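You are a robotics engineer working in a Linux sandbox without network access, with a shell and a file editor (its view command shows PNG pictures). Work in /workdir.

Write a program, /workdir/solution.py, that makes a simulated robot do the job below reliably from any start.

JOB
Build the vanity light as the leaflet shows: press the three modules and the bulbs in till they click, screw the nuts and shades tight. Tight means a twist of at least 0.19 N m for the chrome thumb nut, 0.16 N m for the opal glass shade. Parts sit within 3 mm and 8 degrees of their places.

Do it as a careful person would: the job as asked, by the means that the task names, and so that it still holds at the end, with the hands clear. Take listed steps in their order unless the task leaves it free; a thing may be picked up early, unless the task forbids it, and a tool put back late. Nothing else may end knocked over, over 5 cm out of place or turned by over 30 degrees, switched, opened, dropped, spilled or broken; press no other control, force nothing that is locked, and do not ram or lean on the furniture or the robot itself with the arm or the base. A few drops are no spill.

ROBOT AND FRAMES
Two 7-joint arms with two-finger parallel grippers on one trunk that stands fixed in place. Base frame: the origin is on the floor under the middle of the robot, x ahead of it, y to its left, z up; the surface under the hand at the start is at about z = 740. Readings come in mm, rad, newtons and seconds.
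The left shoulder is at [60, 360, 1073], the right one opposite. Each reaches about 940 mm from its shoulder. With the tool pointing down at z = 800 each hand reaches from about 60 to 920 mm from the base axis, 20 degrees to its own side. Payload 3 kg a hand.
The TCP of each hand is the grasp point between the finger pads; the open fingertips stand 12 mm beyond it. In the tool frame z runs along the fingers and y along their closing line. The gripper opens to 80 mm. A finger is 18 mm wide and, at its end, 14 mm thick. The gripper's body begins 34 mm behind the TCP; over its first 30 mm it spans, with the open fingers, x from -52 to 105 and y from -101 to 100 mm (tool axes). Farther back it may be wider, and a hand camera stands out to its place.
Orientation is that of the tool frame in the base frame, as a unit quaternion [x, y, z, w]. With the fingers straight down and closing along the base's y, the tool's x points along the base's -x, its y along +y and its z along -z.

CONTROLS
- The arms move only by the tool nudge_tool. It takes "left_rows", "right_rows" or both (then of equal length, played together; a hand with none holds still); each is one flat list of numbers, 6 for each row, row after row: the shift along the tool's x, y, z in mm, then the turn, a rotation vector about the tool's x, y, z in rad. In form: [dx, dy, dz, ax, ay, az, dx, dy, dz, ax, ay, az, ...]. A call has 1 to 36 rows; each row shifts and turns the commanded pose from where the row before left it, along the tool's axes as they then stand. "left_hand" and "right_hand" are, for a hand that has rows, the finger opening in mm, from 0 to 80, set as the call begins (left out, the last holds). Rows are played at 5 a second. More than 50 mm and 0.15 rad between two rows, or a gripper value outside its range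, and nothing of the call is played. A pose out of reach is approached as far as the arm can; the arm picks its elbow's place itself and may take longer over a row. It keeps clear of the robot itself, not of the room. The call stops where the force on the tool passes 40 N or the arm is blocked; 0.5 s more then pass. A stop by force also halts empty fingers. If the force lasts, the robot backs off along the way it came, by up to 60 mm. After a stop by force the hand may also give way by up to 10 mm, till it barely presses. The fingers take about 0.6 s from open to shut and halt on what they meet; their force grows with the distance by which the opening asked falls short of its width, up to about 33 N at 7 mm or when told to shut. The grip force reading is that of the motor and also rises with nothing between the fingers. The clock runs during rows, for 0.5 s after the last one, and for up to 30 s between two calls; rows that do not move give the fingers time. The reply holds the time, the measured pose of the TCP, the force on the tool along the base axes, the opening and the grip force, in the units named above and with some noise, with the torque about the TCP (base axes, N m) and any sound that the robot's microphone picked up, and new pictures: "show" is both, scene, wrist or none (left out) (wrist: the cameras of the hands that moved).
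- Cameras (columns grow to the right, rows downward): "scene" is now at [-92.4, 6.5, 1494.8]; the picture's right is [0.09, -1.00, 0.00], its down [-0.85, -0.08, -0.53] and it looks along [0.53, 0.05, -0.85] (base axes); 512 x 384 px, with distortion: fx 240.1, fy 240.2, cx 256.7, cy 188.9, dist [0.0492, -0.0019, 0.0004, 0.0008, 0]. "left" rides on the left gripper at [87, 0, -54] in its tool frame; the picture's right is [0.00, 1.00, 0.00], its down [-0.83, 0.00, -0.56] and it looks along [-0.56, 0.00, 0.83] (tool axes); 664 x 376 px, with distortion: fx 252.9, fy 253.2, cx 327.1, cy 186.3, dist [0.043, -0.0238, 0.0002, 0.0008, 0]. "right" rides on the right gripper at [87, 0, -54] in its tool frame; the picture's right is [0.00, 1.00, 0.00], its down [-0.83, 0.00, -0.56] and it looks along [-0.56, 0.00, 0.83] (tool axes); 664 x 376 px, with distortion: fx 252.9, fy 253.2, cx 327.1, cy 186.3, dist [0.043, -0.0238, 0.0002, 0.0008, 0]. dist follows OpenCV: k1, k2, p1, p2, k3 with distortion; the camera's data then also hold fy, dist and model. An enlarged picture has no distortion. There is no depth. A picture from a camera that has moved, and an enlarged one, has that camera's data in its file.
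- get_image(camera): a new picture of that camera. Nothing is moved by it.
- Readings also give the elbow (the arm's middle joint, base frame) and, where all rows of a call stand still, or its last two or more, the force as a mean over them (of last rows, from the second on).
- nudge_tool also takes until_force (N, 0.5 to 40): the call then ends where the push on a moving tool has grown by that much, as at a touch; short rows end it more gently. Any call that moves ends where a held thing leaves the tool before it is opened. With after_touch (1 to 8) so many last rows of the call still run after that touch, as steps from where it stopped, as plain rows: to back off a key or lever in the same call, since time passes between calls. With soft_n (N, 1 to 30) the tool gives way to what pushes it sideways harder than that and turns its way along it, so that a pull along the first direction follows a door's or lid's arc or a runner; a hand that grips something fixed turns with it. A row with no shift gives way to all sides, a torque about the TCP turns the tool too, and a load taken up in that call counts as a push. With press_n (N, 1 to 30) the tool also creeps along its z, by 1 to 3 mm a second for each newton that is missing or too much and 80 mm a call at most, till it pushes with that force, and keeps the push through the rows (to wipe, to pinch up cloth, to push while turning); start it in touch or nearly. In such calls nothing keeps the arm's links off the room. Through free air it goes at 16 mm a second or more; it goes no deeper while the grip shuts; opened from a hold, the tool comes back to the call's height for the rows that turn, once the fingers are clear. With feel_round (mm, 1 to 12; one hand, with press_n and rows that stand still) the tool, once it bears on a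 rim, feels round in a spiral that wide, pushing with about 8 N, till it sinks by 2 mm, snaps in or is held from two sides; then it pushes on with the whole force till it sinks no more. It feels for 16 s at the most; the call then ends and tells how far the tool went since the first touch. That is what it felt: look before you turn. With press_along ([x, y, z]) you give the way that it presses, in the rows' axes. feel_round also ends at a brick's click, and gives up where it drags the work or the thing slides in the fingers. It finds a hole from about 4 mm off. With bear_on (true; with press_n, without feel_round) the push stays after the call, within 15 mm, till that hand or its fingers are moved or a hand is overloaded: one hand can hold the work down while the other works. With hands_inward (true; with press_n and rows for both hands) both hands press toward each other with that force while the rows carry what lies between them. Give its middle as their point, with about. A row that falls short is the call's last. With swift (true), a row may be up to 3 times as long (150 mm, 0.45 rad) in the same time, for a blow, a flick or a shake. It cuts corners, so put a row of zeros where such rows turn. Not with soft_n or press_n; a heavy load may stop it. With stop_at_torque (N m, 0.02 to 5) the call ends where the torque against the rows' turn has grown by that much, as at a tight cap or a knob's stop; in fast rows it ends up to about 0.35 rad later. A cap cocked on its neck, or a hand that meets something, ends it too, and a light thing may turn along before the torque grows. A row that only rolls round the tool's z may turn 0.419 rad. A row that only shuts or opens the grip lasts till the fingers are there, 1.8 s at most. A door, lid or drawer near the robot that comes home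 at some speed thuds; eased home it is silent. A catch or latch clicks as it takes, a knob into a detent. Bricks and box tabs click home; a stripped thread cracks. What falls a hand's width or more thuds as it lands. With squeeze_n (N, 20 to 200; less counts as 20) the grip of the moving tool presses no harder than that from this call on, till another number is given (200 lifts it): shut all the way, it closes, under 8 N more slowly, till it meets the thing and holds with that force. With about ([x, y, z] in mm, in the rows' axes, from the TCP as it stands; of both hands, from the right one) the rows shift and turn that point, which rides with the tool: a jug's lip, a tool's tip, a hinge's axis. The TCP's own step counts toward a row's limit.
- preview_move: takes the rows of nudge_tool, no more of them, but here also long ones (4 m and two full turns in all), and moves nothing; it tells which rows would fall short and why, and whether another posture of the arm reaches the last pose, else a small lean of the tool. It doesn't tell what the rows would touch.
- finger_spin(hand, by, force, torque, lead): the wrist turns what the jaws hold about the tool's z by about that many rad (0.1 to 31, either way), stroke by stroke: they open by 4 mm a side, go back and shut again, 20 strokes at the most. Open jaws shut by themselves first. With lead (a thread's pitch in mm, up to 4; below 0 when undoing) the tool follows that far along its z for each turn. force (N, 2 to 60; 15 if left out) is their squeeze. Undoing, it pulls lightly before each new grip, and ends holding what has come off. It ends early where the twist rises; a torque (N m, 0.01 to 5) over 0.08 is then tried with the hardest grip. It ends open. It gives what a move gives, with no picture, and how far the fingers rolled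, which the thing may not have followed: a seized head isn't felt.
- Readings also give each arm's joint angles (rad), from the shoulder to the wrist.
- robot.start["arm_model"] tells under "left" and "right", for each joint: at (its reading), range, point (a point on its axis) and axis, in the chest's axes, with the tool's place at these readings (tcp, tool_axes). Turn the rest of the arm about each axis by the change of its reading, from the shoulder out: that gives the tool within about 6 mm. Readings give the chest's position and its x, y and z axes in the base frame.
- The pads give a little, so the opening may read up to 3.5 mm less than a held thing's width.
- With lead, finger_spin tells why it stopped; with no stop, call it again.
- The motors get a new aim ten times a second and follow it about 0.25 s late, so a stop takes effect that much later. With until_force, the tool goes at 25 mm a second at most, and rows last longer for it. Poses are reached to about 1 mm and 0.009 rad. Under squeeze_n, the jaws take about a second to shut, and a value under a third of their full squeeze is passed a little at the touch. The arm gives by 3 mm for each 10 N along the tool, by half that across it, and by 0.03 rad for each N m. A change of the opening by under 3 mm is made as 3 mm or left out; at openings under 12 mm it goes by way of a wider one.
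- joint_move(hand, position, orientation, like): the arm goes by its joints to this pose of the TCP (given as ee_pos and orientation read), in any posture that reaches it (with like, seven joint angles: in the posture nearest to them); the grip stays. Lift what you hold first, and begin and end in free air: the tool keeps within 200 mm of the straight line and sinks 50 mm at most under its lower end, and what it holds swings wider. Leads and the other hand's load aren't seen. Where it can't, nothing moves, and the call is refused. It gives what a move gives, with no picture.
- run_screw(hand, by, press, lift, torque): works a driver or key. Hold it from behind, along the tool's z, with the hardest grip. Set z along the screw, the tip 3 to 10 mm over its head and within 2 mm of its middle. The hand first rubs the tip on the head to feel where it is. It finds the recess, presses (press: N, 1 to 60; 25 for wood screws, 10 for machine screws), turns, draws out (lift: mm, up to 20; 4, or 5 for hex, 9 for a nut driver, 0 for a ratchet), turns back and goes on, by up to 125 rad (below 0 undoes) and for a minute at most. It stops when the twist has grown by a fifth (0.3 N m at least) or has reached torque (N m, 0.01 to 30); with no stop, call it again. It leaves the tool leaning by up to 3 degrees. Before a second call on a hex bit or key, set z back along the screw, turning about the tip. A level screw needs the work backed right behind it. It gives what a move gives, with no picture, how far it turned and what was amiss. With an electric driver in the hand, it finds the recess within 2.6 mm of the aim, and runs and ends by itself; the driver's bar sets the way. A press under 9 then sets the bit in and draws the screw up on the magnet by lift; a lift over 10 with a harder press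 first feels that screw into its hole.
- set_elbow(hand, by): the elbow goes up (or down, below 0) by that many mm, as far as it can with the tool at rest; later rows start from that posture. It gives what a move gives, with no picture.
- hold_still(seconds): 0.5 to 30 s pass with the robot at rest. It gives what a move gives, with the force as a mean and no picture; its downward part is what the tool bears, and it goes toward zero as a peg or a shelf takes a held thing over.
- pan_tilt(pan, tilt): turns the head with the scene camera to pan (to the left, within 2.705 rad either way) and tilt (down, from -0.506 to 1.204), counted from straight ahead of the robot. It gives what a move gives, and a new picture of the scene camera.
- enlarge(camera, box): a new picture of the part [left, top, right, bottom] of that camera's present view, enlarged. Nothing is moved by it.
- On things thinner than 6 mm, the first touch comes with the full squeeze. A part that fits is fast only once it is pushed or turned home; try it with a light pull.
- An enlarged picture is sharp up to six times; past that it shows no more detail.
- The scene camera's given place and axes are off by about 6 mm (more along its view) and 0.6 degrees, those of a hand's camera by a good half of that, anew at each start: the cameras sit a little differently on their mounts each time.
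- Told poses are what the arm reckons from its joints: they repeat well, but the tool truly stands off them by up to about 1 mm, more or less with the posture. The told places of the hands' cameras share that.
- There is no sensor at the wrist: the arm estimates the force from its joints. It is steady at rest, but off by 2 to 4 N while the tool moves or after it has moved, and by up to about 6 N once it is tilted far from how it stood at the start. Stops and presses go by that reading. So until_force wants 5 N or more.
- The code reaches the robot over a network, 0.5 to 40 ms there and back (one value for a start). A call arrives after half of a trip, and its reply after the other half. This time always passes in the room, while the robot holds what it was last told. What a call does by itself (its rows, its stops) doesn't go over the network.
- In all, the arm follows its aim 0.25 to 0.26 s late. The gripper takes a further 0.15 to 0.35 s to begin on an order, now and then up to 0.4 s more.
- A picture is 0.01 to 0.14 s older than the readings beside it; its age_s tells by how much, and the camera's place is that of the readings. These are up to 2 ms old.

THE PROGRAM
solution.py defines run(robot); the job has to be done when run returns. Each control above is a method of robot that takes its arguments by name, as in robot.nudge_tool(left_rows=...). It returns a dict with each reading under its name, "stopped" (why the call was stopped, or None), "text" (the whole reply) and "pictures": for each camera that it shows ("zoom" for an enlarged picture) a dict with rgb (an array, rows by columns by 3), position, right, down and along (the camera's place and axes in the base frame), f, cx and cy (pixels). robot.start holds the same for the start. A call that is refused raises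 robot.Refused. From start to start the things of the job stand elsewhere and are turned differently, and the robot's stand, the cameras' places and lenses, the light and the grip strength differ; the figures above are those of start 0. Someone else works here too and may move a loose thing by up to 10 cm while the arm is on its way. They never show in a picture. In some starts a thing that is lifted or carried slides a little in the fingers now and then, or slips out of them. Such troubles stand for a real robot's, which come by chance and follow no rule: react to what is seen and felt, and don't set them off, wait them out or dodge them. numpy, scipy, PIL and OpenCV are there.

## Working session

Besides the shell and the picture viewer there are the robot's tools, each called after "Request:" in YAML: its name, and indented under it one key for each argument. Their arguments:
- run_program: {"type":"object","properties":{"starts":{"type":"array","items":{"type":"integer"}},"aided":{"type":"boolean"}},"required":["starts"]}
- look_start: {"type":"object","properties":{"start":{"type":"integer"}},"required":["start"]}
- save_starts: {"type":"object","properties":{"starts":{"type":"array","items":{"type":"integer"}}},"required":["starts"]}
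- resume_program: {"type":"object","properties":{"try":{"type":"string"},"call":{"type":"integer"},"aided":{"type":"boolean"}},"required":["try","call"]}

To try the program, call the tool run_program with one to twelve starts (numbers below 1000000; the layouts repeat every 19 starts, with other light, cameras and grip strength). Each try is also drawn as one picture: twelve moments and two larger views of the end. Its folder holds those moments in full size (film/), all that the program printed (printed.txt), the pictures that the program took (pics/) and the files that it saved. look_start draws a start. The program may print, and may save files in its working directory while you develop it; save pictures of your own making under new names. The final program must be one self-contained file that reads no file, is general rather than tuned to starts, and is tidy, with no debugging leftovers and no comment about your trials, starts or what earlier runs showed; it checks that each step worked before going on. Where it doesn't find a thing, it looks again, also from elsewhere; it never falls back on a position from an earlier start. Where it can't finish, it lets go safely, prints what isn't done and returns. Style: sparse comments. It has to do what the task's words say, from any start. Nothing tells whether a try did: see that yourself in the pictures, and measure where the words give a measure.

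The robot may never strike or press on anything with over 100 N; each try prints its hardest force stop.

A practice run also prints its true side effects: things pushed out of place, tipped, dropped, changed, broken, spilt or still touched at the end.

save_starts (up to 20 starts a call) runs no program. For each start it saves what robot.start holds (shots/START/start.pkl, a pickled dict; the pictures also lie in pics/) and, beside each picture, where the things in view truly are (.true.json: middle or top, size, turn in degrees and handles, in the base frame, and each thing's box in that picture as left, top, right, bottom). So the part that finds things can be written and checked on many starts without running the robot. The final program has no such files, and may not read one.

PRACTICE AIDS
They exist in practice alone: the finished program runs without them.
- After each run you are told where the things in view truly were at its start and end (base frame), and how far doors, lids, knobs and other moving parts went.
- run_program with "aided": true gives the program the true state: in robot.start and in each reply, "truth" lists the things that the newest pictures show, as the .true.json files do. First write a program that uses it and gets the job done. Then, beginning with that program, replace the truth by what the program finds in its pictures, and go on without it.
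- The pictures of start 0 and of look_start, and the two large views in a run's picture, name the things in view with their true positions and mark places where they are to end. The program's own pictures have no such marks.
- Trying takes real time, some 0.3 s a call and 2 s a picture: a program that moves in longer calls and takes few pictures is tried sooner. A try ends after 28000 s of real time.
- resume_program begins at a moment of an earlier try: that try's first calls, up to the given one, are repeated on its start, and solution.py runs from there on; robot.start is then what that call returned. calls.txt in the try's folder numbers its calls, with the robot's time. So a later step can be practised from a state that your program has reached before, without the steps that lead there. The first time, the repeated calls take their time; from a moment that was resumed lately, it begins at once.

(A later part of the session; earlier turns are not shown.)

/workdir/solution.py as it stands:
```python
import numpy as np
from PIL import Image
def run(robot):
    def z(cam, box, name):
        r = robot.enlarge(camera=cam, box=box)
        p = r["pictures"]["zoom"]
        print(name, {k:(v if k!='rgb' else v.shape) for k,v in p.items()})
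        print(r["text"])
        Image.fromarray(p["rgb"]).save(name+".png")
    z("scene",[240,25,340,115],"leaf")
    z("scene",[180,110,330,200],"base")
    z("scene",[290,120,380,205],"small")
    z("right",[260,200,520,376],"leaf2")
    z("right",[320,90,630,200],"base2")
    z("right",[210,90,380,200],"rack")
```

Request:
run_program:
  starts: [0]

```text
start 0: the program ran to its end; ended at 1 s after 6 calls; force stops 0; side effects: none; picture: runs/003_start0/film.png
truly, at the start (base frame, mm): lamp base middle [560.0, 26.0, 768.0], turned -91.0 degrees; chrome cover middle [426.0, 91.0, 755.0], turned -91.0 degrees; black seal ring middle [641.0, 132.0, 753.0], turned -91.0 degrees; black seal ring middle [640.0, 58.0, 753.0], turned -91.0 degrees; black seal ring middle [638.0, -16.0, 753.0], turned -91.0 degrees; black dimmer module middle [442.0, -165.0, 750.0], turned -95.0 degrees; red fuse carrier middle [394.0, -324.0, 748.0], turned -104.0 degrees; blue terminal block middle [538.0, -276.0, 749.0], turned 62.0 degrees; chrome thumb nut middle [347.0, -54.0, 748.0], turned 173.0 degrees; chrome thumb nut middle [720.0, 184.0, 748.0], turned 110.0 degrees; capsule bulb middle [466.0, -254.0, 748.0], turned -89.0 degrees; capsule bulb middle [670.0, -326.0, 748.0], turned 73.0 degrees; capsule bulb middle [665.0, -155.0, 748.0], turned -144.0 degrees; opal glass shade middle [719.0, 265.0, 767.0], turned 107.0 degrees; opal glass shade middle [521.0, 462.0, 767.0], turned 107.0 degrees; opal glass shade middle [531.0, 311.0, 767.0], turned -83.0 degrees
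truly, at the end (base frame, mm): lamp base middle [560.0, 26.0, 768.0], turned -91.0 degrees; chrome cover middle [426.0, 91.0, 755.0], turned -91.0 degrees; black seal ring middle [641.0, 132.0, 753.0], turned -91.0 degrees; black seal ring middle [640.0, 58.0, 753.0], turned -91.0 degrees; black seal ring middle [638.0, -16.0, 753.0], turned -91.0 degrees; black dimmer module middle [442.0, -165.0, 750.0], turned -95.0 degrees; red fuse carrier middle [394.0, -324.0, 748.0], turned -104.0 degrees; blue terminal block middle [538.0, -276.0, 749.0], turned 62.0 degrees; chrome thumb nut middle [347.0, -54.0, 748.0], turned 173.0 degrees; chrome thumb nut middle [720.0, 184.0, 748.0], turned 110.0 degrees; capsule bulb middle [466.0, -254.0, 748.0], turned -89.0 degrees; capsule bulb middle [670.0, -326.0, 748.0], turned 73.0 degrees; capsule bulb middle [665.0, -155.0, 748.0], turned -144.0 degrees; opal glass shade middle [719.0, 265.0, 767.0], turned 107.0 degrees; opal glass shade middle [521.0, 462.0, 767.0], turned 107.0 degrees; opal glass shade middle [531.0, 311.0, 767.0], turned -83.0 degrees
leaf {'position': array([ -92.4,    6.5, 1494.8]), 'right': array([ 0.0911, -0.9958,  0.    ]), 'down': array([-0.8457, -0.0773, -0.528 ]), 'along': array([ 0.5258,  0.0481, -0.8492]), 'f': 1055.3, 'cx': 111.5, 'cy': 705.1, 'age_s': 0.029, 'rgb': (384, 512, 3)}
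4.40 times; it has an f, cx and cy of its own
base {'position': array([ -92.4,    6.5, 1494.8]), 'right': array([ 0.0912, -0.9958,  0.    ]), 'down': array([-0.8457, -0.0774, -0.528 ]), 'along': array([ 0.5258,  0.0481, -0.8492]), 'f': 823.6, 'cx': 261.7, 'cy': 307.4, 'age_s': 0.028, 'rgb': (384, 512, 3)}
3.43 times; it has an f, cx and cy of its own
small {'position': array([ -92.4,    6.5, 1494.8]), 'right': array([ 0.0912, -0.9958,  0.    ]), 'down': array([-0.8457, -0.0775, -0.528 ]), 'along': array([ 0.5258,  0.0481, -0.8492]), 'f': 1088.9, 'cx': -95.0, 'cy': 310.9, 'age_s': 0.038, 'rgb': (384, 512, 3)}
4.54 times; it has an f, cx and cy of its own
leaf2 {'position': array([ 408.3, -192.1, 1130.8]), 'right': array([ 1.4e-03,  1.0e+00, -2.0e-04]), 'down': array([ 0.8266, -0.001 ,  0.5628]), 'along': array([ 0.5628, -0.001 , -0.8266]), 'f': 551.2, 'cx': 198.5, 'cy': -29.3, 'age_s': 0.026, 'rgb': (377, 664, 3)}
2.18 times; it has an f, cx and cy of its own
base2 {'position': array([ 408.3, -192.1, 1130.8]), 'right': array([ 1.5e-03,  1.0e+00, -3.0e-04]), 'down': array([ 0.8267, -0.001 ,  0.5627]), 'along': array([ 0.5627, -0.0011, -0.8267]), 'f': 548.2, 'cx': 15.4, 'cy': 277.2, 'age_s': 0.022, 'rgb': (377, 664, 3)}
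2.17 times; it has an f, cx and cy of its own
rack {'position': array([ 408.3, -192.1, 1130.8]), 'right': array([ 1.6e-03,  1.0e+00, -3.0e-04]), 'down': array([ 0.8267, -0.001 ,  0.5627]), 'along': array([ 0.5627, -0.0011, -0.8267]), 'f': 871.7, 'cx': 441.4, 'cy': 329.5, 'age_s': 0.038, 'rgb': (377, 664, 3)}
3.45 times; it has an f, cx and cy of its own
```

```bash
cd /workdir; ls -R runs/003_start0; cat runs/003_start0/calls.txt
```

```text
runs/003_start0:
base.png
base2.png
calls.txt
film
film.png
leaf.png
leaf2.png
pics
printed.txt
rack.png
small.png
solution.py

runs/003_start0/film:
00_0s.png
01_0s.png
02_0s.png
03_0s.png
04_0s.png
05_0s.png
06_1s.png
07_1s.png
08_1s.png
09_1s.png
10_1s.png
11_1s.png

runs/003_start0/pics:
000_left.json
000_left.png
000_right.json
000_right.png
000_scene.json
000_scene.png
001_zoom.json
001_zoom.png
002_zoom.json
002_zoom.png
003_zoom.json
003_zoom.png
004_zoom.json
004_zoom.png
005_zoom.json
005_zoom.png
006_zoom.json
006_zoom.png
1 0.0 s enlarge
2 0.1 s enlarge
3 0.2 s enlarge
4 0.3 s enlarge
5 0.5 s enlarge
6 0.6 s enlarge
```

View /workdir/runs/003_start0/film.png

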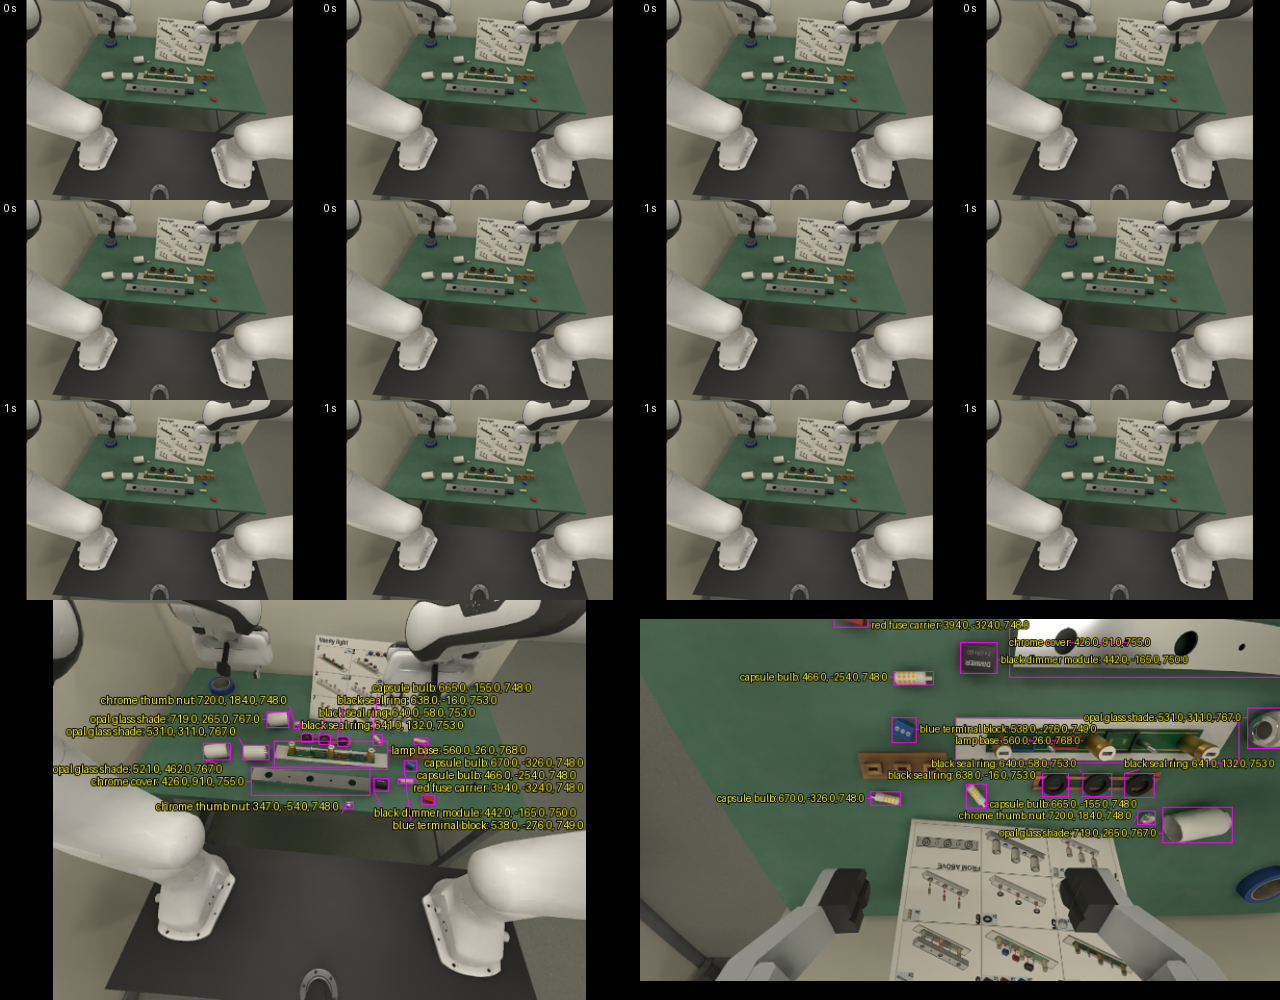

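View /workdir/runs/003_start0/leaf.png

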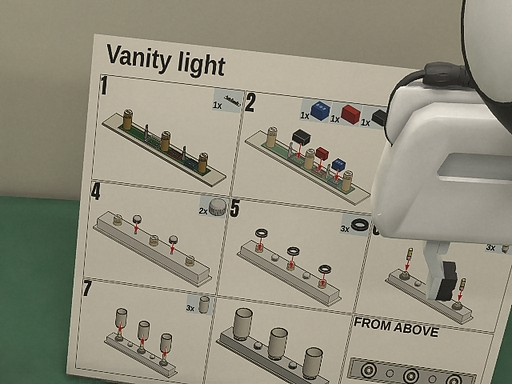

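View /workdir/runs/003_start0/base.png

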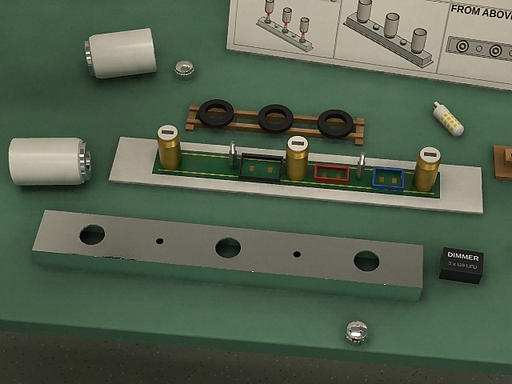

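View /workdir/runs/003_start0/base2.png

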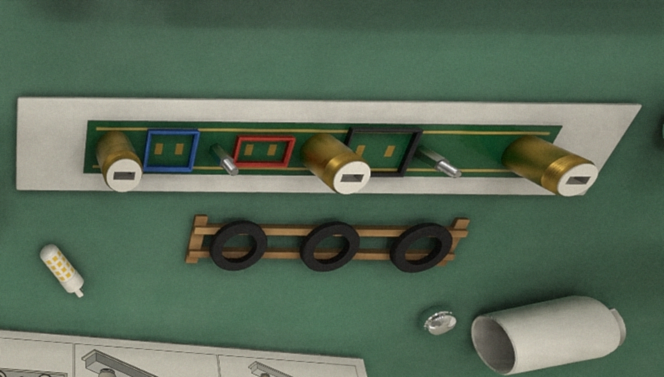

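View /workdir/runs/003_start0/rack.png

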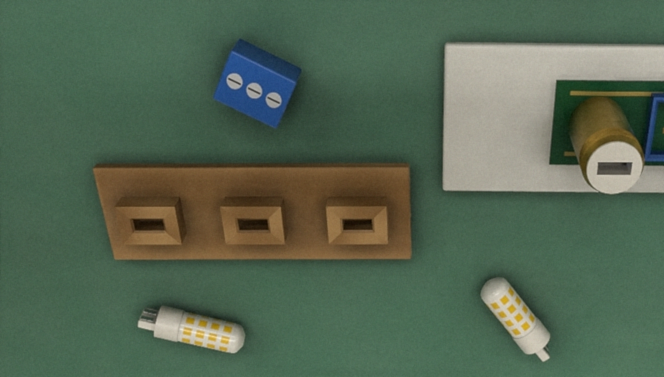

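```bash
mkdir -p /workdir/dev; cd /workdir/dev; cat > lib0.py <<'EOF'
import numpy as np, cv2, math, pickle
from scipy.spatial.transform import Rotation as Rot
from PIL import Image

def rz(a): return Rot.from_rotvec([0,0,a]).as_matrix()
def rv(v): return Rot.from_rotvec(v).as_matrix()
DOWN = np.diag([-1.,1,-1])
def down(yaw=0., tilt=0.):
    # yaw about base z; tilt>0 lifts the camera side (tool x up)
    return rz(yaw) @ DOWN @ rv([0,-tilt,0])

class Bot:
    def __init__(s, robot):
        s.r = robot; s.last = dict(robot.start); s.n=0
    def upd(s, r):
        s.last.update(r); return r
    def pose(s, h):
        return np.array(s.last[h+"_ee_pos"],float), Rot.from_quat(s.last[h+"_orientation"]).as_matrix()
    def rows(s, p0, R0, p1, R1, step=40., turn=0.13):
        w = Rot.from_matrix(R0.T@R1).as_rotvec()
        n = max(1, math.ceil(np.linalg.norm(p1-p0)/step), math.ceil(np.linalg.norm(w)/turn))
        out=[]; R=R0
        for i in range(n):
            out.append(np.r_[R.T@(p1-p0)/n, w/n]); R=R@rv(w/n)
        return out
    def go(s, h, p, R=None, step=40., turn=0.13, grip=None, **kw):
        p0,R0 = s.pose(h)
        if R is None: R=R0
        rows = s.rows(p0,R0,np.array(p,float),R,step,turn)
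        while rows:
            a={h+"_rows":[float(x) for r in rows[:36] for x in r]}
            if grip is not None: a[h+"_hand"]=grip
            r=s.upd(s.r.nudge_tool(**a,**kw)); rows=rows[36:]
            if r["stopped"]: break
        p1,R1=s.pose(h)
        print("go",h,np.round(p,1),"err",np.round(p1-p,1),np.round(Rot.from_matrix(R.T@R1).as_rotvec(),4),"F",r[h+"_force"],"gap",r[h+"_finger_gap"],r["stopped"],"t",r["t"])
        return r
    def pic(s, cam, name):
        r=s.r.get_image(camera=cam); p=r["pictures"][cam]
        Image.fromarray(p["rgb"]).save(name+".png"); s.cams=getattr(s,'cams',{}); s.cams[cam]=p
        return p
    def zoom(s, cam, box, name):
        r=s.r.enlarge(camera=cam, box=[float(b) for b in box]); p=r["pictures"]["zoom"]
        Image.fromarray(p["rgb"]).save(name+".png")
        pickle.dump(p,open(name+".pkl","wb"))
        return p
def proj(c, P):
    d=np.atleast_2d(P)-c["position"]
    z=d@c["along"]; x=d@c["right"]/z; y=d@c["down"]/z
    if "dist" in c:
        k1,k2,p1,p2,k3=c["dist"]; r2=x*x+y*y; g=1+k1*r2+k2*r2*r2
        x,y=x*g+2*p1*x*y+p2*(r2+2*x*x), y*g+p1*(r2+2*y*y)+2*p2*x*y
    return np.c_[c["f"]*x+c["cx"], c.get("fy",c["f"])*y+c["cy"]]
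EOF
cat > e1.py <<'EOF'
def run(robot):
    b=Bot(robot)
    r=b.go("right",[450,-380,1050],down())
    print(r["text"]); print({k:v for k,v in r.items() if k not in("text","pictures")})
    r=b.go("left",[450,380,1050],down())
    b.zoom("scene",[240,25,345,118],"leaf")
    for i,(x,y) in enumerate([(244,40),(286,42),(244,75),(286,78)]):
        b.zoom("scene",[x-8,y-8,x+56,y+40],"leaf%d"%i)
    # gripper seen from the side
    r=b.go("right",[450,-100,1000],down(math.pi/2))
    print(r["text"])
    c=b.pic("scene","s1"); u,v=proj(c,[450,-100,1090])[0]
    b.zoom("scene",[u-60,v-45,u+60,v+45],"grip_side")
    r=b.upd(robot.pan_tilt(pan=-0.1,tilt=0.7)); print(r["text"])
    r=b.go("right",[450,-100,1250],down(math.pi/2))
    c=b.pic("scene","s2"); u,v=proj(c,[450,-100,1330])[0]
    b.zoom("scene",[u-80,v-60,u+80,v+60],"grip_side2")
    r=b.go("right",[450,-100,1250],down(0))
    b.zoom("scene",[u-80,v-60,u+80,v+60],"grip_back")
    b.pic("right","r0")
    b.zoom("right",[160,240,500,376],"fingers")
    r=robot.preview_move(right_rows=[0,0,300,0,0,0, 0,0,0,0,0,3.0, 0,0,0,0,0,3.0]); print(r)
    r=robot.preview_move(right_rows=[-900,0,300,0,0,0]); print(r)
    r=robot.preview_move(right_rows=[0,0,300,0,0,0]); print(r)
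EOF
cat lib0.py e1.py > ../solution.py
```

```text
(no output)
```

Request:
run_program:
  starts: [0]

```text
start 0: the program ran to its end; ended at 14 s after 21 calls; force stops 0; side effects: none; picture: runs/004_start0/film.png
truly, at the start (base frame, mm): lamp base middle [560.0, 26.0, 768.0], turned -91.0 degrees; chrome cover middle [426.0, 91.0, 755.0], turned -91.0 degrees; black seal ring middle [641.0, 132.0, 753.0], turned -91.0 degrees; black seal ring middle [640.0, 58.0, 753.0], turned -91.0 degrees; black seal ring middle [638.0, -16.0, 753.0], turned -91.0 degrees; black dimmer module middle [442.0, -165.0, 750.0], turned -95.0 degrees; red fuse carrier middle [394.0, -324.0, 748.0], turned -104.0 degrees; blue terminal block middle [538.0, -276.0, 749.0], turned 62.0 degrees; chrome thumb nut middle [347.0, -54.0, 748.0], turned 173.0 degrees; chrome thumb nut middle [720.0, 184.0, 748.0], turned 110.0 degrees; capsule bulb middle [466.0, -254.0, 748.0], turned -89.0 degrees; capsule bulb middle [670.0, -326.0, 748.0], turned 73.0 degrees; capsule bulb middle [665.0, -155.0, 748.0], turned -144.0 degrees; opal glass shade middle [719.0, 265.0, 767.0], turned 107.0 degrees; opal glass shade middle [521.0, 462.0, 767.0], turned 107.0 degrees; opal glass shade middle [531.0, 311.0, 767.0], turned -83.0 degrees
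truly, at the end (base frame, mm): lamp base middle [560.0, 26.0, 768.0], turned -91.0 degrees; chrome cover middle [426.0, 91.0, 755.0], turned -91.0 degrees; black seal ring middle [641.0, 132.0, 753.0], turned -91.0 degrees; black seal ring middle [640.0, 58.0, 753.0], turned -91.0 degrees; black seal ring middle [638.0, -16.0, 753.0], turned -91.0 degrees; black dimmer module middle [442.0, -165.0, 750.0], turned -95.0 degrees; red fuse carrier middle [394.0, -324.0, 748.0], turned -104.0 degrees; blue terminal block middle [538.0, -276.0, 749.0], turned 62.0 degrees; chrome thumb nut middle [347.0, -54.0, 748.0], turned 173.0 degrees; chrome thumb nut middle [720.0, 184.0, 748.0], turned 110.0 degrees; capsule bulb middle [466.0, -254.0, 748.0], turned -89.0 degrees; capsule bulb middle [670.0, -326.0, 748.0], turned 73.0 degrees; capsule bulb middle [665.0, -155.0, 748.0], turned -144.0 degrees; opal glass shade middle [719.0, 265.0, 767.0], turned 107.0 degrees; opal glass shade middle [521.0, 462.0, 767.0], turned 107.0 degrees; opal glass shade middle [531.0, 311.0, 767.0], turned -83.0 degrees
]
left_ft_torque: [-0.13, -0.21, -0.04]
left_finger_gap: 80.0
left_grip_force: 0.0
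left_joint angles: [0.017, -0.457, -0.065, 2.594, -0.035, 1.005, -0.021]
left_elbow: [-5.9, 367.0, 1393.2]
right_ee_pos: [449.7, -99.9, 1001.0]
right_orientation: [-0.706, 0.708, 0.0, -0.002]
right_force: [0.2, 0.1, -0.3]
right_ft_torque: [-0.17, 0.09, -0.07]
right_finger_gap: 80.0
right_grip_force: 0.1
right_joint angles: [0.536, -0.141, 0.052, 2.424, 0.009, 0.862, -0.988]
right_elbow: [90.2, -337.1, 1397.1]
right joints allow a turn about the tool's z of: [3.142, -2.618]
chest position: [-0.2, -0.2, 1072.9]
chest axes: [[1.0, 0.0, 0.0002], [0.0, 1.0, 0.0002], [-0.0002, -0.0002, 1.0]]
head pan, tilt: [0.091, 1.014]
t: 8.7
left_ee_pos: [450.9, 379.8, 1049.8]
left_orientation: [0.0, 1.0, 0.0, 0.0]
left_force: [-1.9, 0.6, 1.0]
left_ft_torque: [-0.12, -0.23, -0.04]
left_finger_gap: 80.0
left_grip_force: 0.0
left_joint angles: [0.017, -0.457, -0.066, 2.594, -0.035, 1.005, -0.023]
left_elbow: [-5.9, 367.0, 1393.2]
right_ee_pos: [449.9, -100.2, 1000.7]
right_orientation: [-0.705, 0.709, 0.001, -0.002]
right_force: [0.5, -1.2, -0.2]
right_ft_torque: [0.0, 0.11, -0.05]
right_finger_gap: 80.0
right_grip_force: 0.1
right_joint angles: [0.536, -0.141, 0.052, 2.426, 0.01, 0.86, -0.986]
right_elbow: [90.2, -337.1, 1397.1]
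chest position: [0.0, 0.0, 1072.9]
chest axes: [[1.0, 0.0, 0.0], [0.0, 1.0, 0.0], [0.0, 0.0, 1.0]]
head pan, tilt: [-0.099, 0.7]
go right [ 450 -100 1250] err [-0.7 -0.5  0. ] [-0.0014 -0.0014 -0.0028] F [1.4, -0.2, -0.5] gap 80.0 None t 10.6
go right [ 450 -100 1250] err [-0.1  0.5  0.1] [ 0.    -0.006  0.002] F [0.8, -0.5, -0.5] gap 80.0 None t 13.9
{'stopped': None, 'text': 'right hand would fall short: row 2, 3 (row 2: joint 2, 7 at its end (1 is at the shoulder); short by 2.0 mm and 0.628 rad; another posture of the arm reaches the last pose)', 'right hand would fall short': 'row 2, 3 (row 2: joint 2, 7 at its end (1 is at the shoulder); short by 2.0 mm and 0.628 rad; another posture of the arm reaches the last pose)', 'pictures': {}}
{'stopped': None, 'text': 'right hand would fall short: row 1 (row 1: the arm is stretched; short by 618.0 mm and 0.0 rad; no clear posture reaches the last pose from here)', 'right hand would fall short': 'row 1 (row 1: the arm is stretched; short by 618.0 mm and 0.0 rad; no clear posture reaches the last pose from here)', 'pictures': {}}
{'stopped': None, 'text': 'every row is in reach', 'every row is in reach': '', 'pictures': {}}
```

```bash
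cd /workdir; cat > dev/mont.py <<'EOF'
import sys
from PIL import Image, ImageDraw
out=sys.argv[1]; cols=int(sys.argv[2]); sc=float(sys.argv[3]); fs=sys.argv[4:]
ims=[Image.open(f).convert('RGB') for f in fs]
ims=[i.resize((int(i.width*sc),int(i.height*sc)),Image.LANCZOS) for i in ims]
w=max(i.width for i in ims); h=max(i.height for i in ims)
M=Image.new('RGB',(w*cols,h*((len(ims)+cols-1)//cols)))
for k,i in enumerate(ims):
    ImageDraw.Draw(i).text((3,3),'/'.join(fs[k].split('/')[-2:])[-40:],fill=(255,255,0))
    M.paste(i,((k%cols)*w,(k//cols)*h))
M.save(out)
EOF
cd runs/004_start0; head -c 1500 printed.txt; python3 ../../dev/mont.py /tmp/m.png 2 1.2 leaf0.png leaf1.png leaf2.png leaf3.png;  python3 ../../dev/mont.py /tmp/m2.png 2 1 grip_side.png grip_side2.png grip_back.png fingers.png
```

```text
go right [ 450 -380 1050] err [-0.8 -0.4 -0.5] [-0.004  0.    -0.002] F [0.2, 0.2, 1.4] gap 80.0 None t 1.5
t: 1.5
left_ee_pos: [581.5, 306.0, 1053.4]
left_orientation: [-0.001, 1.0, 0.0, 0.0]
left_force: [0.0, 0.1, 0.1]
left_ft_torque: [-0.11, 0.0, -0.03]
left_finger_gap: 80.0
left_grip_force: 0.1
left_joint angles: [0.089, -0.051, 0.016, 2.176, 0.0, 1.016, 0.103]
left_elbow: [125.9, 352.9, 1392.8]
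right_ee_pos: [449.2, -380.4, 1049.5]
right_orientation: [-0.001, 1.0, 0.002, 0.0]
right_force: [0.2, 0.2, 1.4]
right_ft_torque: [-0.12, 0.15, 0.0]
right_finger_gap: 80.0
right_grip_force: 0.0
right_joint angles: [0.054, -0.464, -0.105, 2.597, -0.051, 1.005, -0.014]
right_elbow: [-6.8, -372.1, 1392.1]
right joints allow a turn about the tool's z of: [2.967, -4.363]
chest position: [0.0, 0.1, 1072.9]
chest axes: [[1.0, 0.0, 0.0], [0.0, 1.0, -0.0001], [0.0, 0.0001, 1.0]]
head pan, tilt: [0.091, 1.014]
{'stopped': None, 't': 1.5, 'left_ee_pos': [581.5, 306.0, 1053.4], 'left_orientation': [-0.001, 1.0, 0.0, 0.0], 'left_force': [0.0, 0.1, 0.1], 'left_ft_torque': [-0.11, 0.0, -0.03], 'left_finger_gap': 80.0, 'left_grip_force': 0.1, 'left_joint angles': [0.089, -0.051, 0.016, 2.176, 0.0, 1.016, 0.103], 'left_elbow': [125.9, 352.9, 1392.8], 'right_ee_pos': [449.2, -380.4, 1049.5], 'right_orientation': [-0.001, 1.0, 0.002, 0.0], 'right_force': [0.2, 0.2, 1.4], 'right_ft_torque': [-0.12, 0.15, 0.0], 'right_finger_gap': 80.0, 'right_grip_force': 0.0, 'right_joint angles': [0.054, -0.464, -0.
```

View /tmp/m.png

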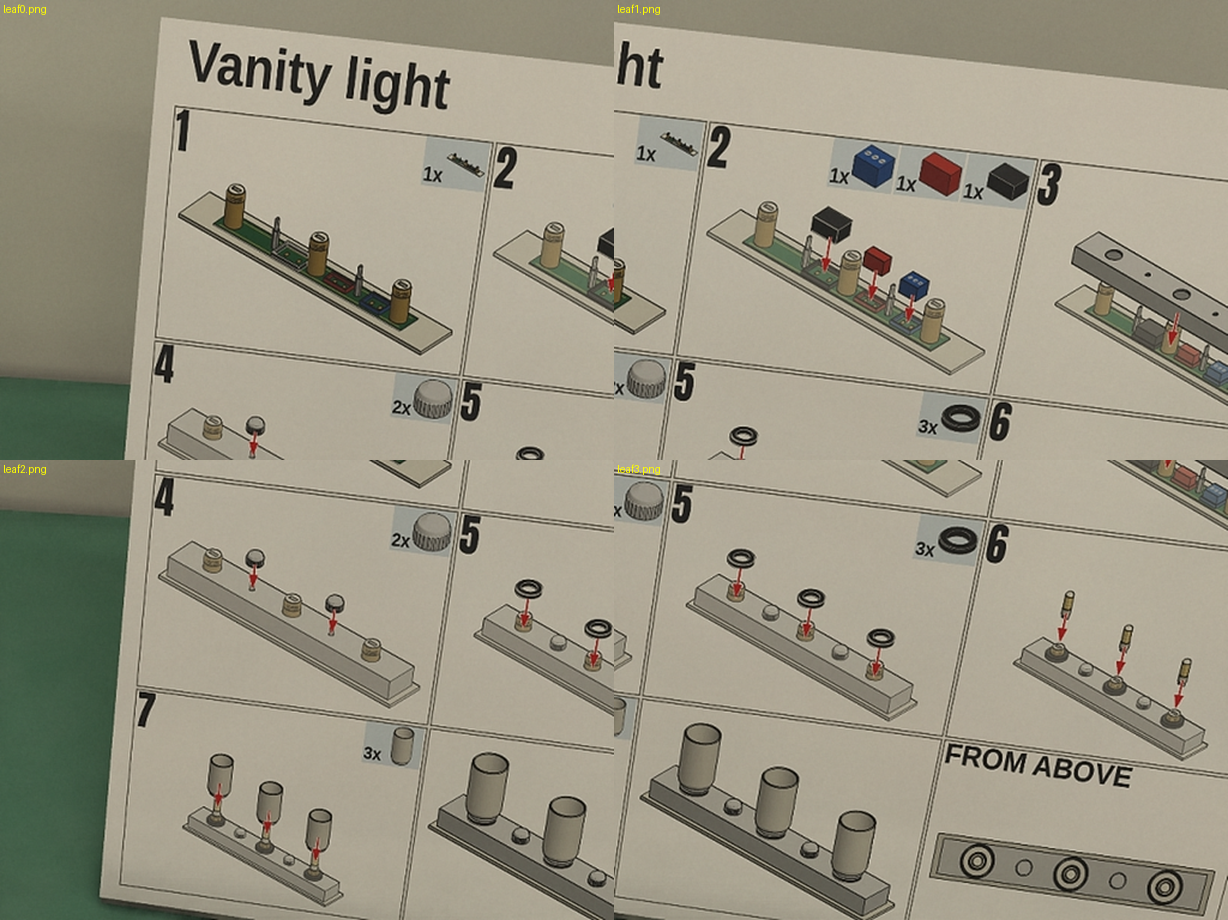

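View /tmp/m2.png

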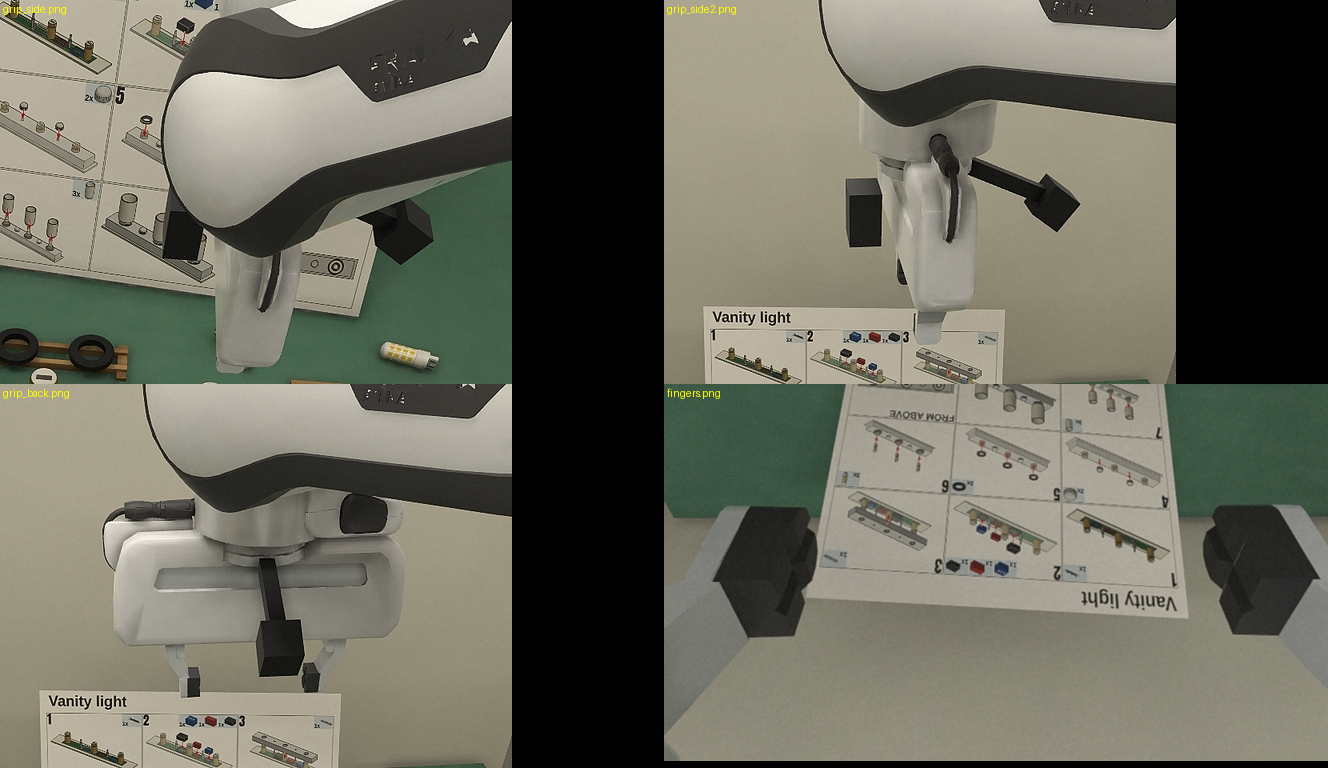

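```bash
cd /workdir/dev; cat > e2.py <<'EOF'
CAM=np.array([87.,0,-54])
def zoom_at(b,cam,P,half,name):
    c=b.pic(cam,name+"_full"); u,v=proj(c,P)[0]
    d=(np.array(P)-c["position"])@c["along"]; w=max(56,half*c["f"]/d)
    hh=w*376/664
    u=np.clip(u,w,664-w); v=np.clip(v,hh,376-hh)
    return b.zoom(cam,[u-w,v-hh,u+w,v+hh],name)
def run(robot):
    b=Bot(robot)
    b.go("left",[560,150,1000],down())
    # right camera looks along +y, level
    b.go("right",[560,-200,1010],down(math.pi/2,math.radians(55.7)))
    c=b.pic("right","side_full"); print({k:v for k,v in c.items() if k!='rgb'}); print(b.pose("left"))
    zoom_at(b,"right",[560,150,1070],230,"side")
    zoom_at(b,"right",[560,150,1010],90,"side_f")
    b.go("left",[560,150,1000],down(math.pi/2))
    zoom_at(b,"right",[560,150,1070],230,"front"); print(b.pose("left"))
    zoom_at(b,"right",[560,150,1010],90,"front_f")
    b.go("left",[560,380,1000],down())
    b.go("right",[500,-250,950],down())
    for n,P,half in [("dim",[442,-165,750],45),("fuse",[394,-324,748],45),("term",[538,-276,749],45),("bulb",[466,-254,748],45),("nut",[347,-54,748],35),("sock",[558,-99,780],50),("ring",[638,-16,753],50)]:
        b.go("right",[P[0]+10,P[1],850],down())
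        zoom_at(b,"right",P,half,n)
    b.go("right",[500,-250,950],down())
    b.go("left",[531,270,860],down(math.pi/2,0.5))
    zoom_at(b,"left",[531,311,767],70,"shade_a")
    b.go("left",[531,400,900],down(math.pi/2,0.0))
    b.go("left",[521,430,830],down(math.pi/2,0.6))
    zoom_at(b,"left",[521,462,767],70,"shade_b")
    b.go("left",[521,430,930])
EOF
cat lib0.py e2.py > ../solution.py
```

```text
(no output)
```

Request:
run_program:
  starts: [0]

```text
start 0: the program ran to its end; ended at 38 s after 44 calls; force stops 0; side effects: none; picture: runs/005_start0/film.png
truly, at the start (base frame, mm): lamp base middle [560.0, 26.0, 768.0], turned -91.0 degrees; chrome cover middle [426.0, 91.0, 755.0], turned -91.0 degrees; black seal ring middle [641.0, 132.0, 753.0], turned -91.0 degrees; black seal ring middle [640.0, 58.0, 753.0], turned -91.0 degrees; black seal ring middle [638.0, -16.0, 753.0], turned -91.0 degrees; black dimmer module middle [442.0, -165.0, 750.0], turned -95.0 degrees; red fuse carrier middle [394.0, -324.0, 748.0], turned -104.0 degrees; blue terminal block middle [538.0, -276.0, 749.0], turned 62.0 degrees; chrome thumb nut middle [347.0, -54.0, 748.0], turned 173.0 degrees; chrome thumb nut middle [720.0, 184.0, 748.0], turned 110.0 degrees; capsule bulb middle [466.0, -254.0, 748.0], turned -89.0 degrees; capsule bulb middle [670.0, -326.0, 748.0], turned 73.0 degrees; capsule bulb middle [665.0, -155.0, 748.0], turned -144.0 degrees; opal glass shade middle [719.0, 265.0, 767.0], turned 107.0 degrees; opal glass shade middle [521.0, 462.0, 767.0], turned 107.0 degrees; opal glass shade middle [531.0, 311.0, 767.0], turned -83.0 degrees
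truly, at the end (base frame, mm): lamp base middle [560.0, 26.0, 768.0], turned -91.0 degrees; chrome cover middle [426.0, 91.0, 755.0], turned -91.0 degrees; black seal ring middle [641.0, 132.0, 753.0], turned -91.0 degrees; black seal ring middle [640.0, 58.0, 753.0], turned -91.0 degrees; black seal ring middle [638.0, -16.0, 753.0], turned -91.0 degrees; black dimmer module middle [442.0, -165.0, 750.0], turned -95.0 degrees; red fuse carrier middle [394.0, -324.0, 748.0], turned -104.0 degrees; blue terminal block middle [538.0, -276.0, 749.0], turned 62.0 degrees; chrome thumb nut middle [347.0, -54.0, 748.0], turned 173.0 degrees; chrome thumb nut middle [720.0, 184.0, 748.0], turned 110.0 degrees; capsule bulb middle [466.0, -254.0, 748.0], turned -89.0 degrees; capsule bulb middle [670.0, -326.0, 748.0], turned 73.0 degrees; capsule bulb middle [665.0, -155.0, 748.0], turned -144.0 degrees; opal glass shade middle [719.0, 265.0, 767.0], turned 107.0 degrees; opal glass shade middle [521.0, 462.0, 767.0], turned 107.0 degrees; opal glass shade middle [531.0, 311.0, 767.0], turned -83.0 degrees
.    -0.002] F [-1.7, 1.7, -0.7] gap 80.0 None t 1.5
go right [ 560 -200 1010] err [ 0.1 -0.1 -0.1] [-0.0014 -0.0007 -0.0057] F [-1.2, -0.8, 1.7] gap 80.0 None t 4.8
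{'position': array([ 560.4, -293.5,  968.7]), 'right': array([-1.    , -0.0029, -0.0052]), 'down': array([-0.0052,  0.0023,  1.    ]), 'along': array([-0.0029,  1.    , -0.0023]), 'f': 252.9, 'cx': 327.1, 'cy': 186.3, 'fy': 253.2, 'dist': array([ 0.043 , -0.0238,  0.0002,  0.0008,  0.    ]), 'model': 'radial', 'age_s': 0.035}
(array([ 559.2,  150.4, 1000.1]), array([[-0.999998,  0.      ,  0.002   ],
       [ 0.      ,  1.      ,  0.      ],
       [-0.002   ,  0.      , -0.999998]]))
go left [ 560  150 1000] err [ 1.4 -0.7  0.2] [-0.     -0.0057 -0.0071] F [0.2, 0.2, -0.6] gap 80.0 None t 8.8
(array([ 561.4,  149.3, 1000.2]), array([[ 7.06699310e-03, -9.99975028e-01, -1.99773656e-05],
       [-9.99959046e-01, -7.06699310e-03,  5.65359448e-03],
       [-5.65359448e-03, -1.99773656e-05, -9.99984018e-01]]))
go left [ 560  380 1000] err [ 1.4 -0.2 -2. ] [0.01  0.004 0.008] F [-0.7, -0.4, 0.2] gap 80.0 None t 12.5
go right [ 500 -250  950] err [-0.3 -0.8  0.4] [0.004 0.004 0.006] F [1.2, 0.6, -0.5] gap 80.0 None t 15.8
go right [ 452 -165  850] err [-0.5  1.5  0. ] [-0.002 -0.002 -0.002] F [1.4, -0.1, 0.0] gap 80.0 None t 17.1
go right [ 404 -324  850] err [ 0.2 -0.6  0.4] [-0.008 -0.004 -0.004] F [1.4, 1.2, -0.6] gap 80.0 None t 18.9
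go right [ 548 -276  850] err [ 0.7 -0.2 -1.3] [ 0.006  0.008 -0.002] F [0.1, -0.8, -0.2] gap 80.0 None t 20.5
go right [ 476 -254  850] err [-0.2 -0.5 -1. ] [ 0.002 -0.008  0.002] F [2.0, 0.2, -0.2] gap 80.0 None t 21.7
go right [357 -54 850] err [0.2 0.7 1.5] [ 0.     0.002 -0.002] F [1.3, 0.2, 0.2] gap 80.0 None t 23.8
go right [568 -99 850] err [ 0.1 -0.6 -0.7] [-0.004  0.004  0.002] F [-0.4, 0.9, 0.7] gap 80.0 None t 25.8
go right [648 -16 850] err [-0.3  0.1 -0.4] [0.004 0.004 0.004] F [0.2, -0.4, -0.2] gap 80.0 None t 27.2
go right [ 500 -250  950] err [-0.3 -1.1 -0.9] [-0.006 -0.01  -0.006] F [1.0, 1.2, -0.6] gap 80.0 None t 29.7
go left [531 270 860] err [0.6 0.6 1.3] [ 0.0031 -0.002  -0.0052] F [1.4, 0.7, -1.3] gap 80.0 None t 33.2
go left [531 400 900] err [-0.4 -0.1  0.1] [-0.0042  0.0042  0.0014] F [-1.0, -1.2, -0.3] gap 80.0 None t 34.8
go left [521 430 830] err [ 0.8  0.  -0.5] [ 0.0053 -0.0077  0.0028] F [-0.6, 0.1, -1.2] gap 80.0 None t 36.5
go left [521 430 930] err [-0.2  0.2 -0.3] [ 0.0009  0.0045 -0.0018] F [-0.4, 0.9, -1.1] gap 80.0 None t 37.9
```

```bash
cd /workdir/runs/005_start0; python3 - <<'EOF'
import pickle, numpy as np, cv2, sys
sys.path.insert(0,'/workdir/dev')
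from lib0 import proj
c=pickle.load(open('side.pkl','rb'))
im=cv2.resize(c['rgb'][:,:,::-1].copy(),None,fx=2,fy=2,interpolation=cv2.INTER_CUBIC)
for x in range(-120,121,20):
    p=proj(c,[[559.2-x,150.4,980],[559.2-x,150.4,1200]])*2+0.5
    cv2.line(im,tuple(p[0].astype(int)),tuple(p[1].astype(int)),(0,255,255),1); cv2.putText(im,str(x),tuple(p[0].astype(int)+[-10,12]),0,0.35,(0,255,255))
for z in range(-20,201,20):
    p=proj(c,[[559.2-120,150.4,1000.1+z],[559.2+120,150.4,1000.1+z]])*2+0.5
    cv2.line(im,tuple(p[0].astype(int)),tuple(p[1].astype(int)),(0,255,255),1); cv2.putText(im,str(z),tuple(p[0].astype(int)),0,0.35,(0,255,255))
cv2.imwrite('/tmp/m.png',im[:,300:1050])
EOF
python3 ../../dev/mont.py /tmp/m2.png 2 1 side_f.png front.png front_f.png dim.png;  python3 ../../dev/mont.py /tmp/m3.png 2 1 fuse.png term.png bulb.png nut.png sock.png ring.png shade_a.png shade_b.png
```

```text
(no output)
```

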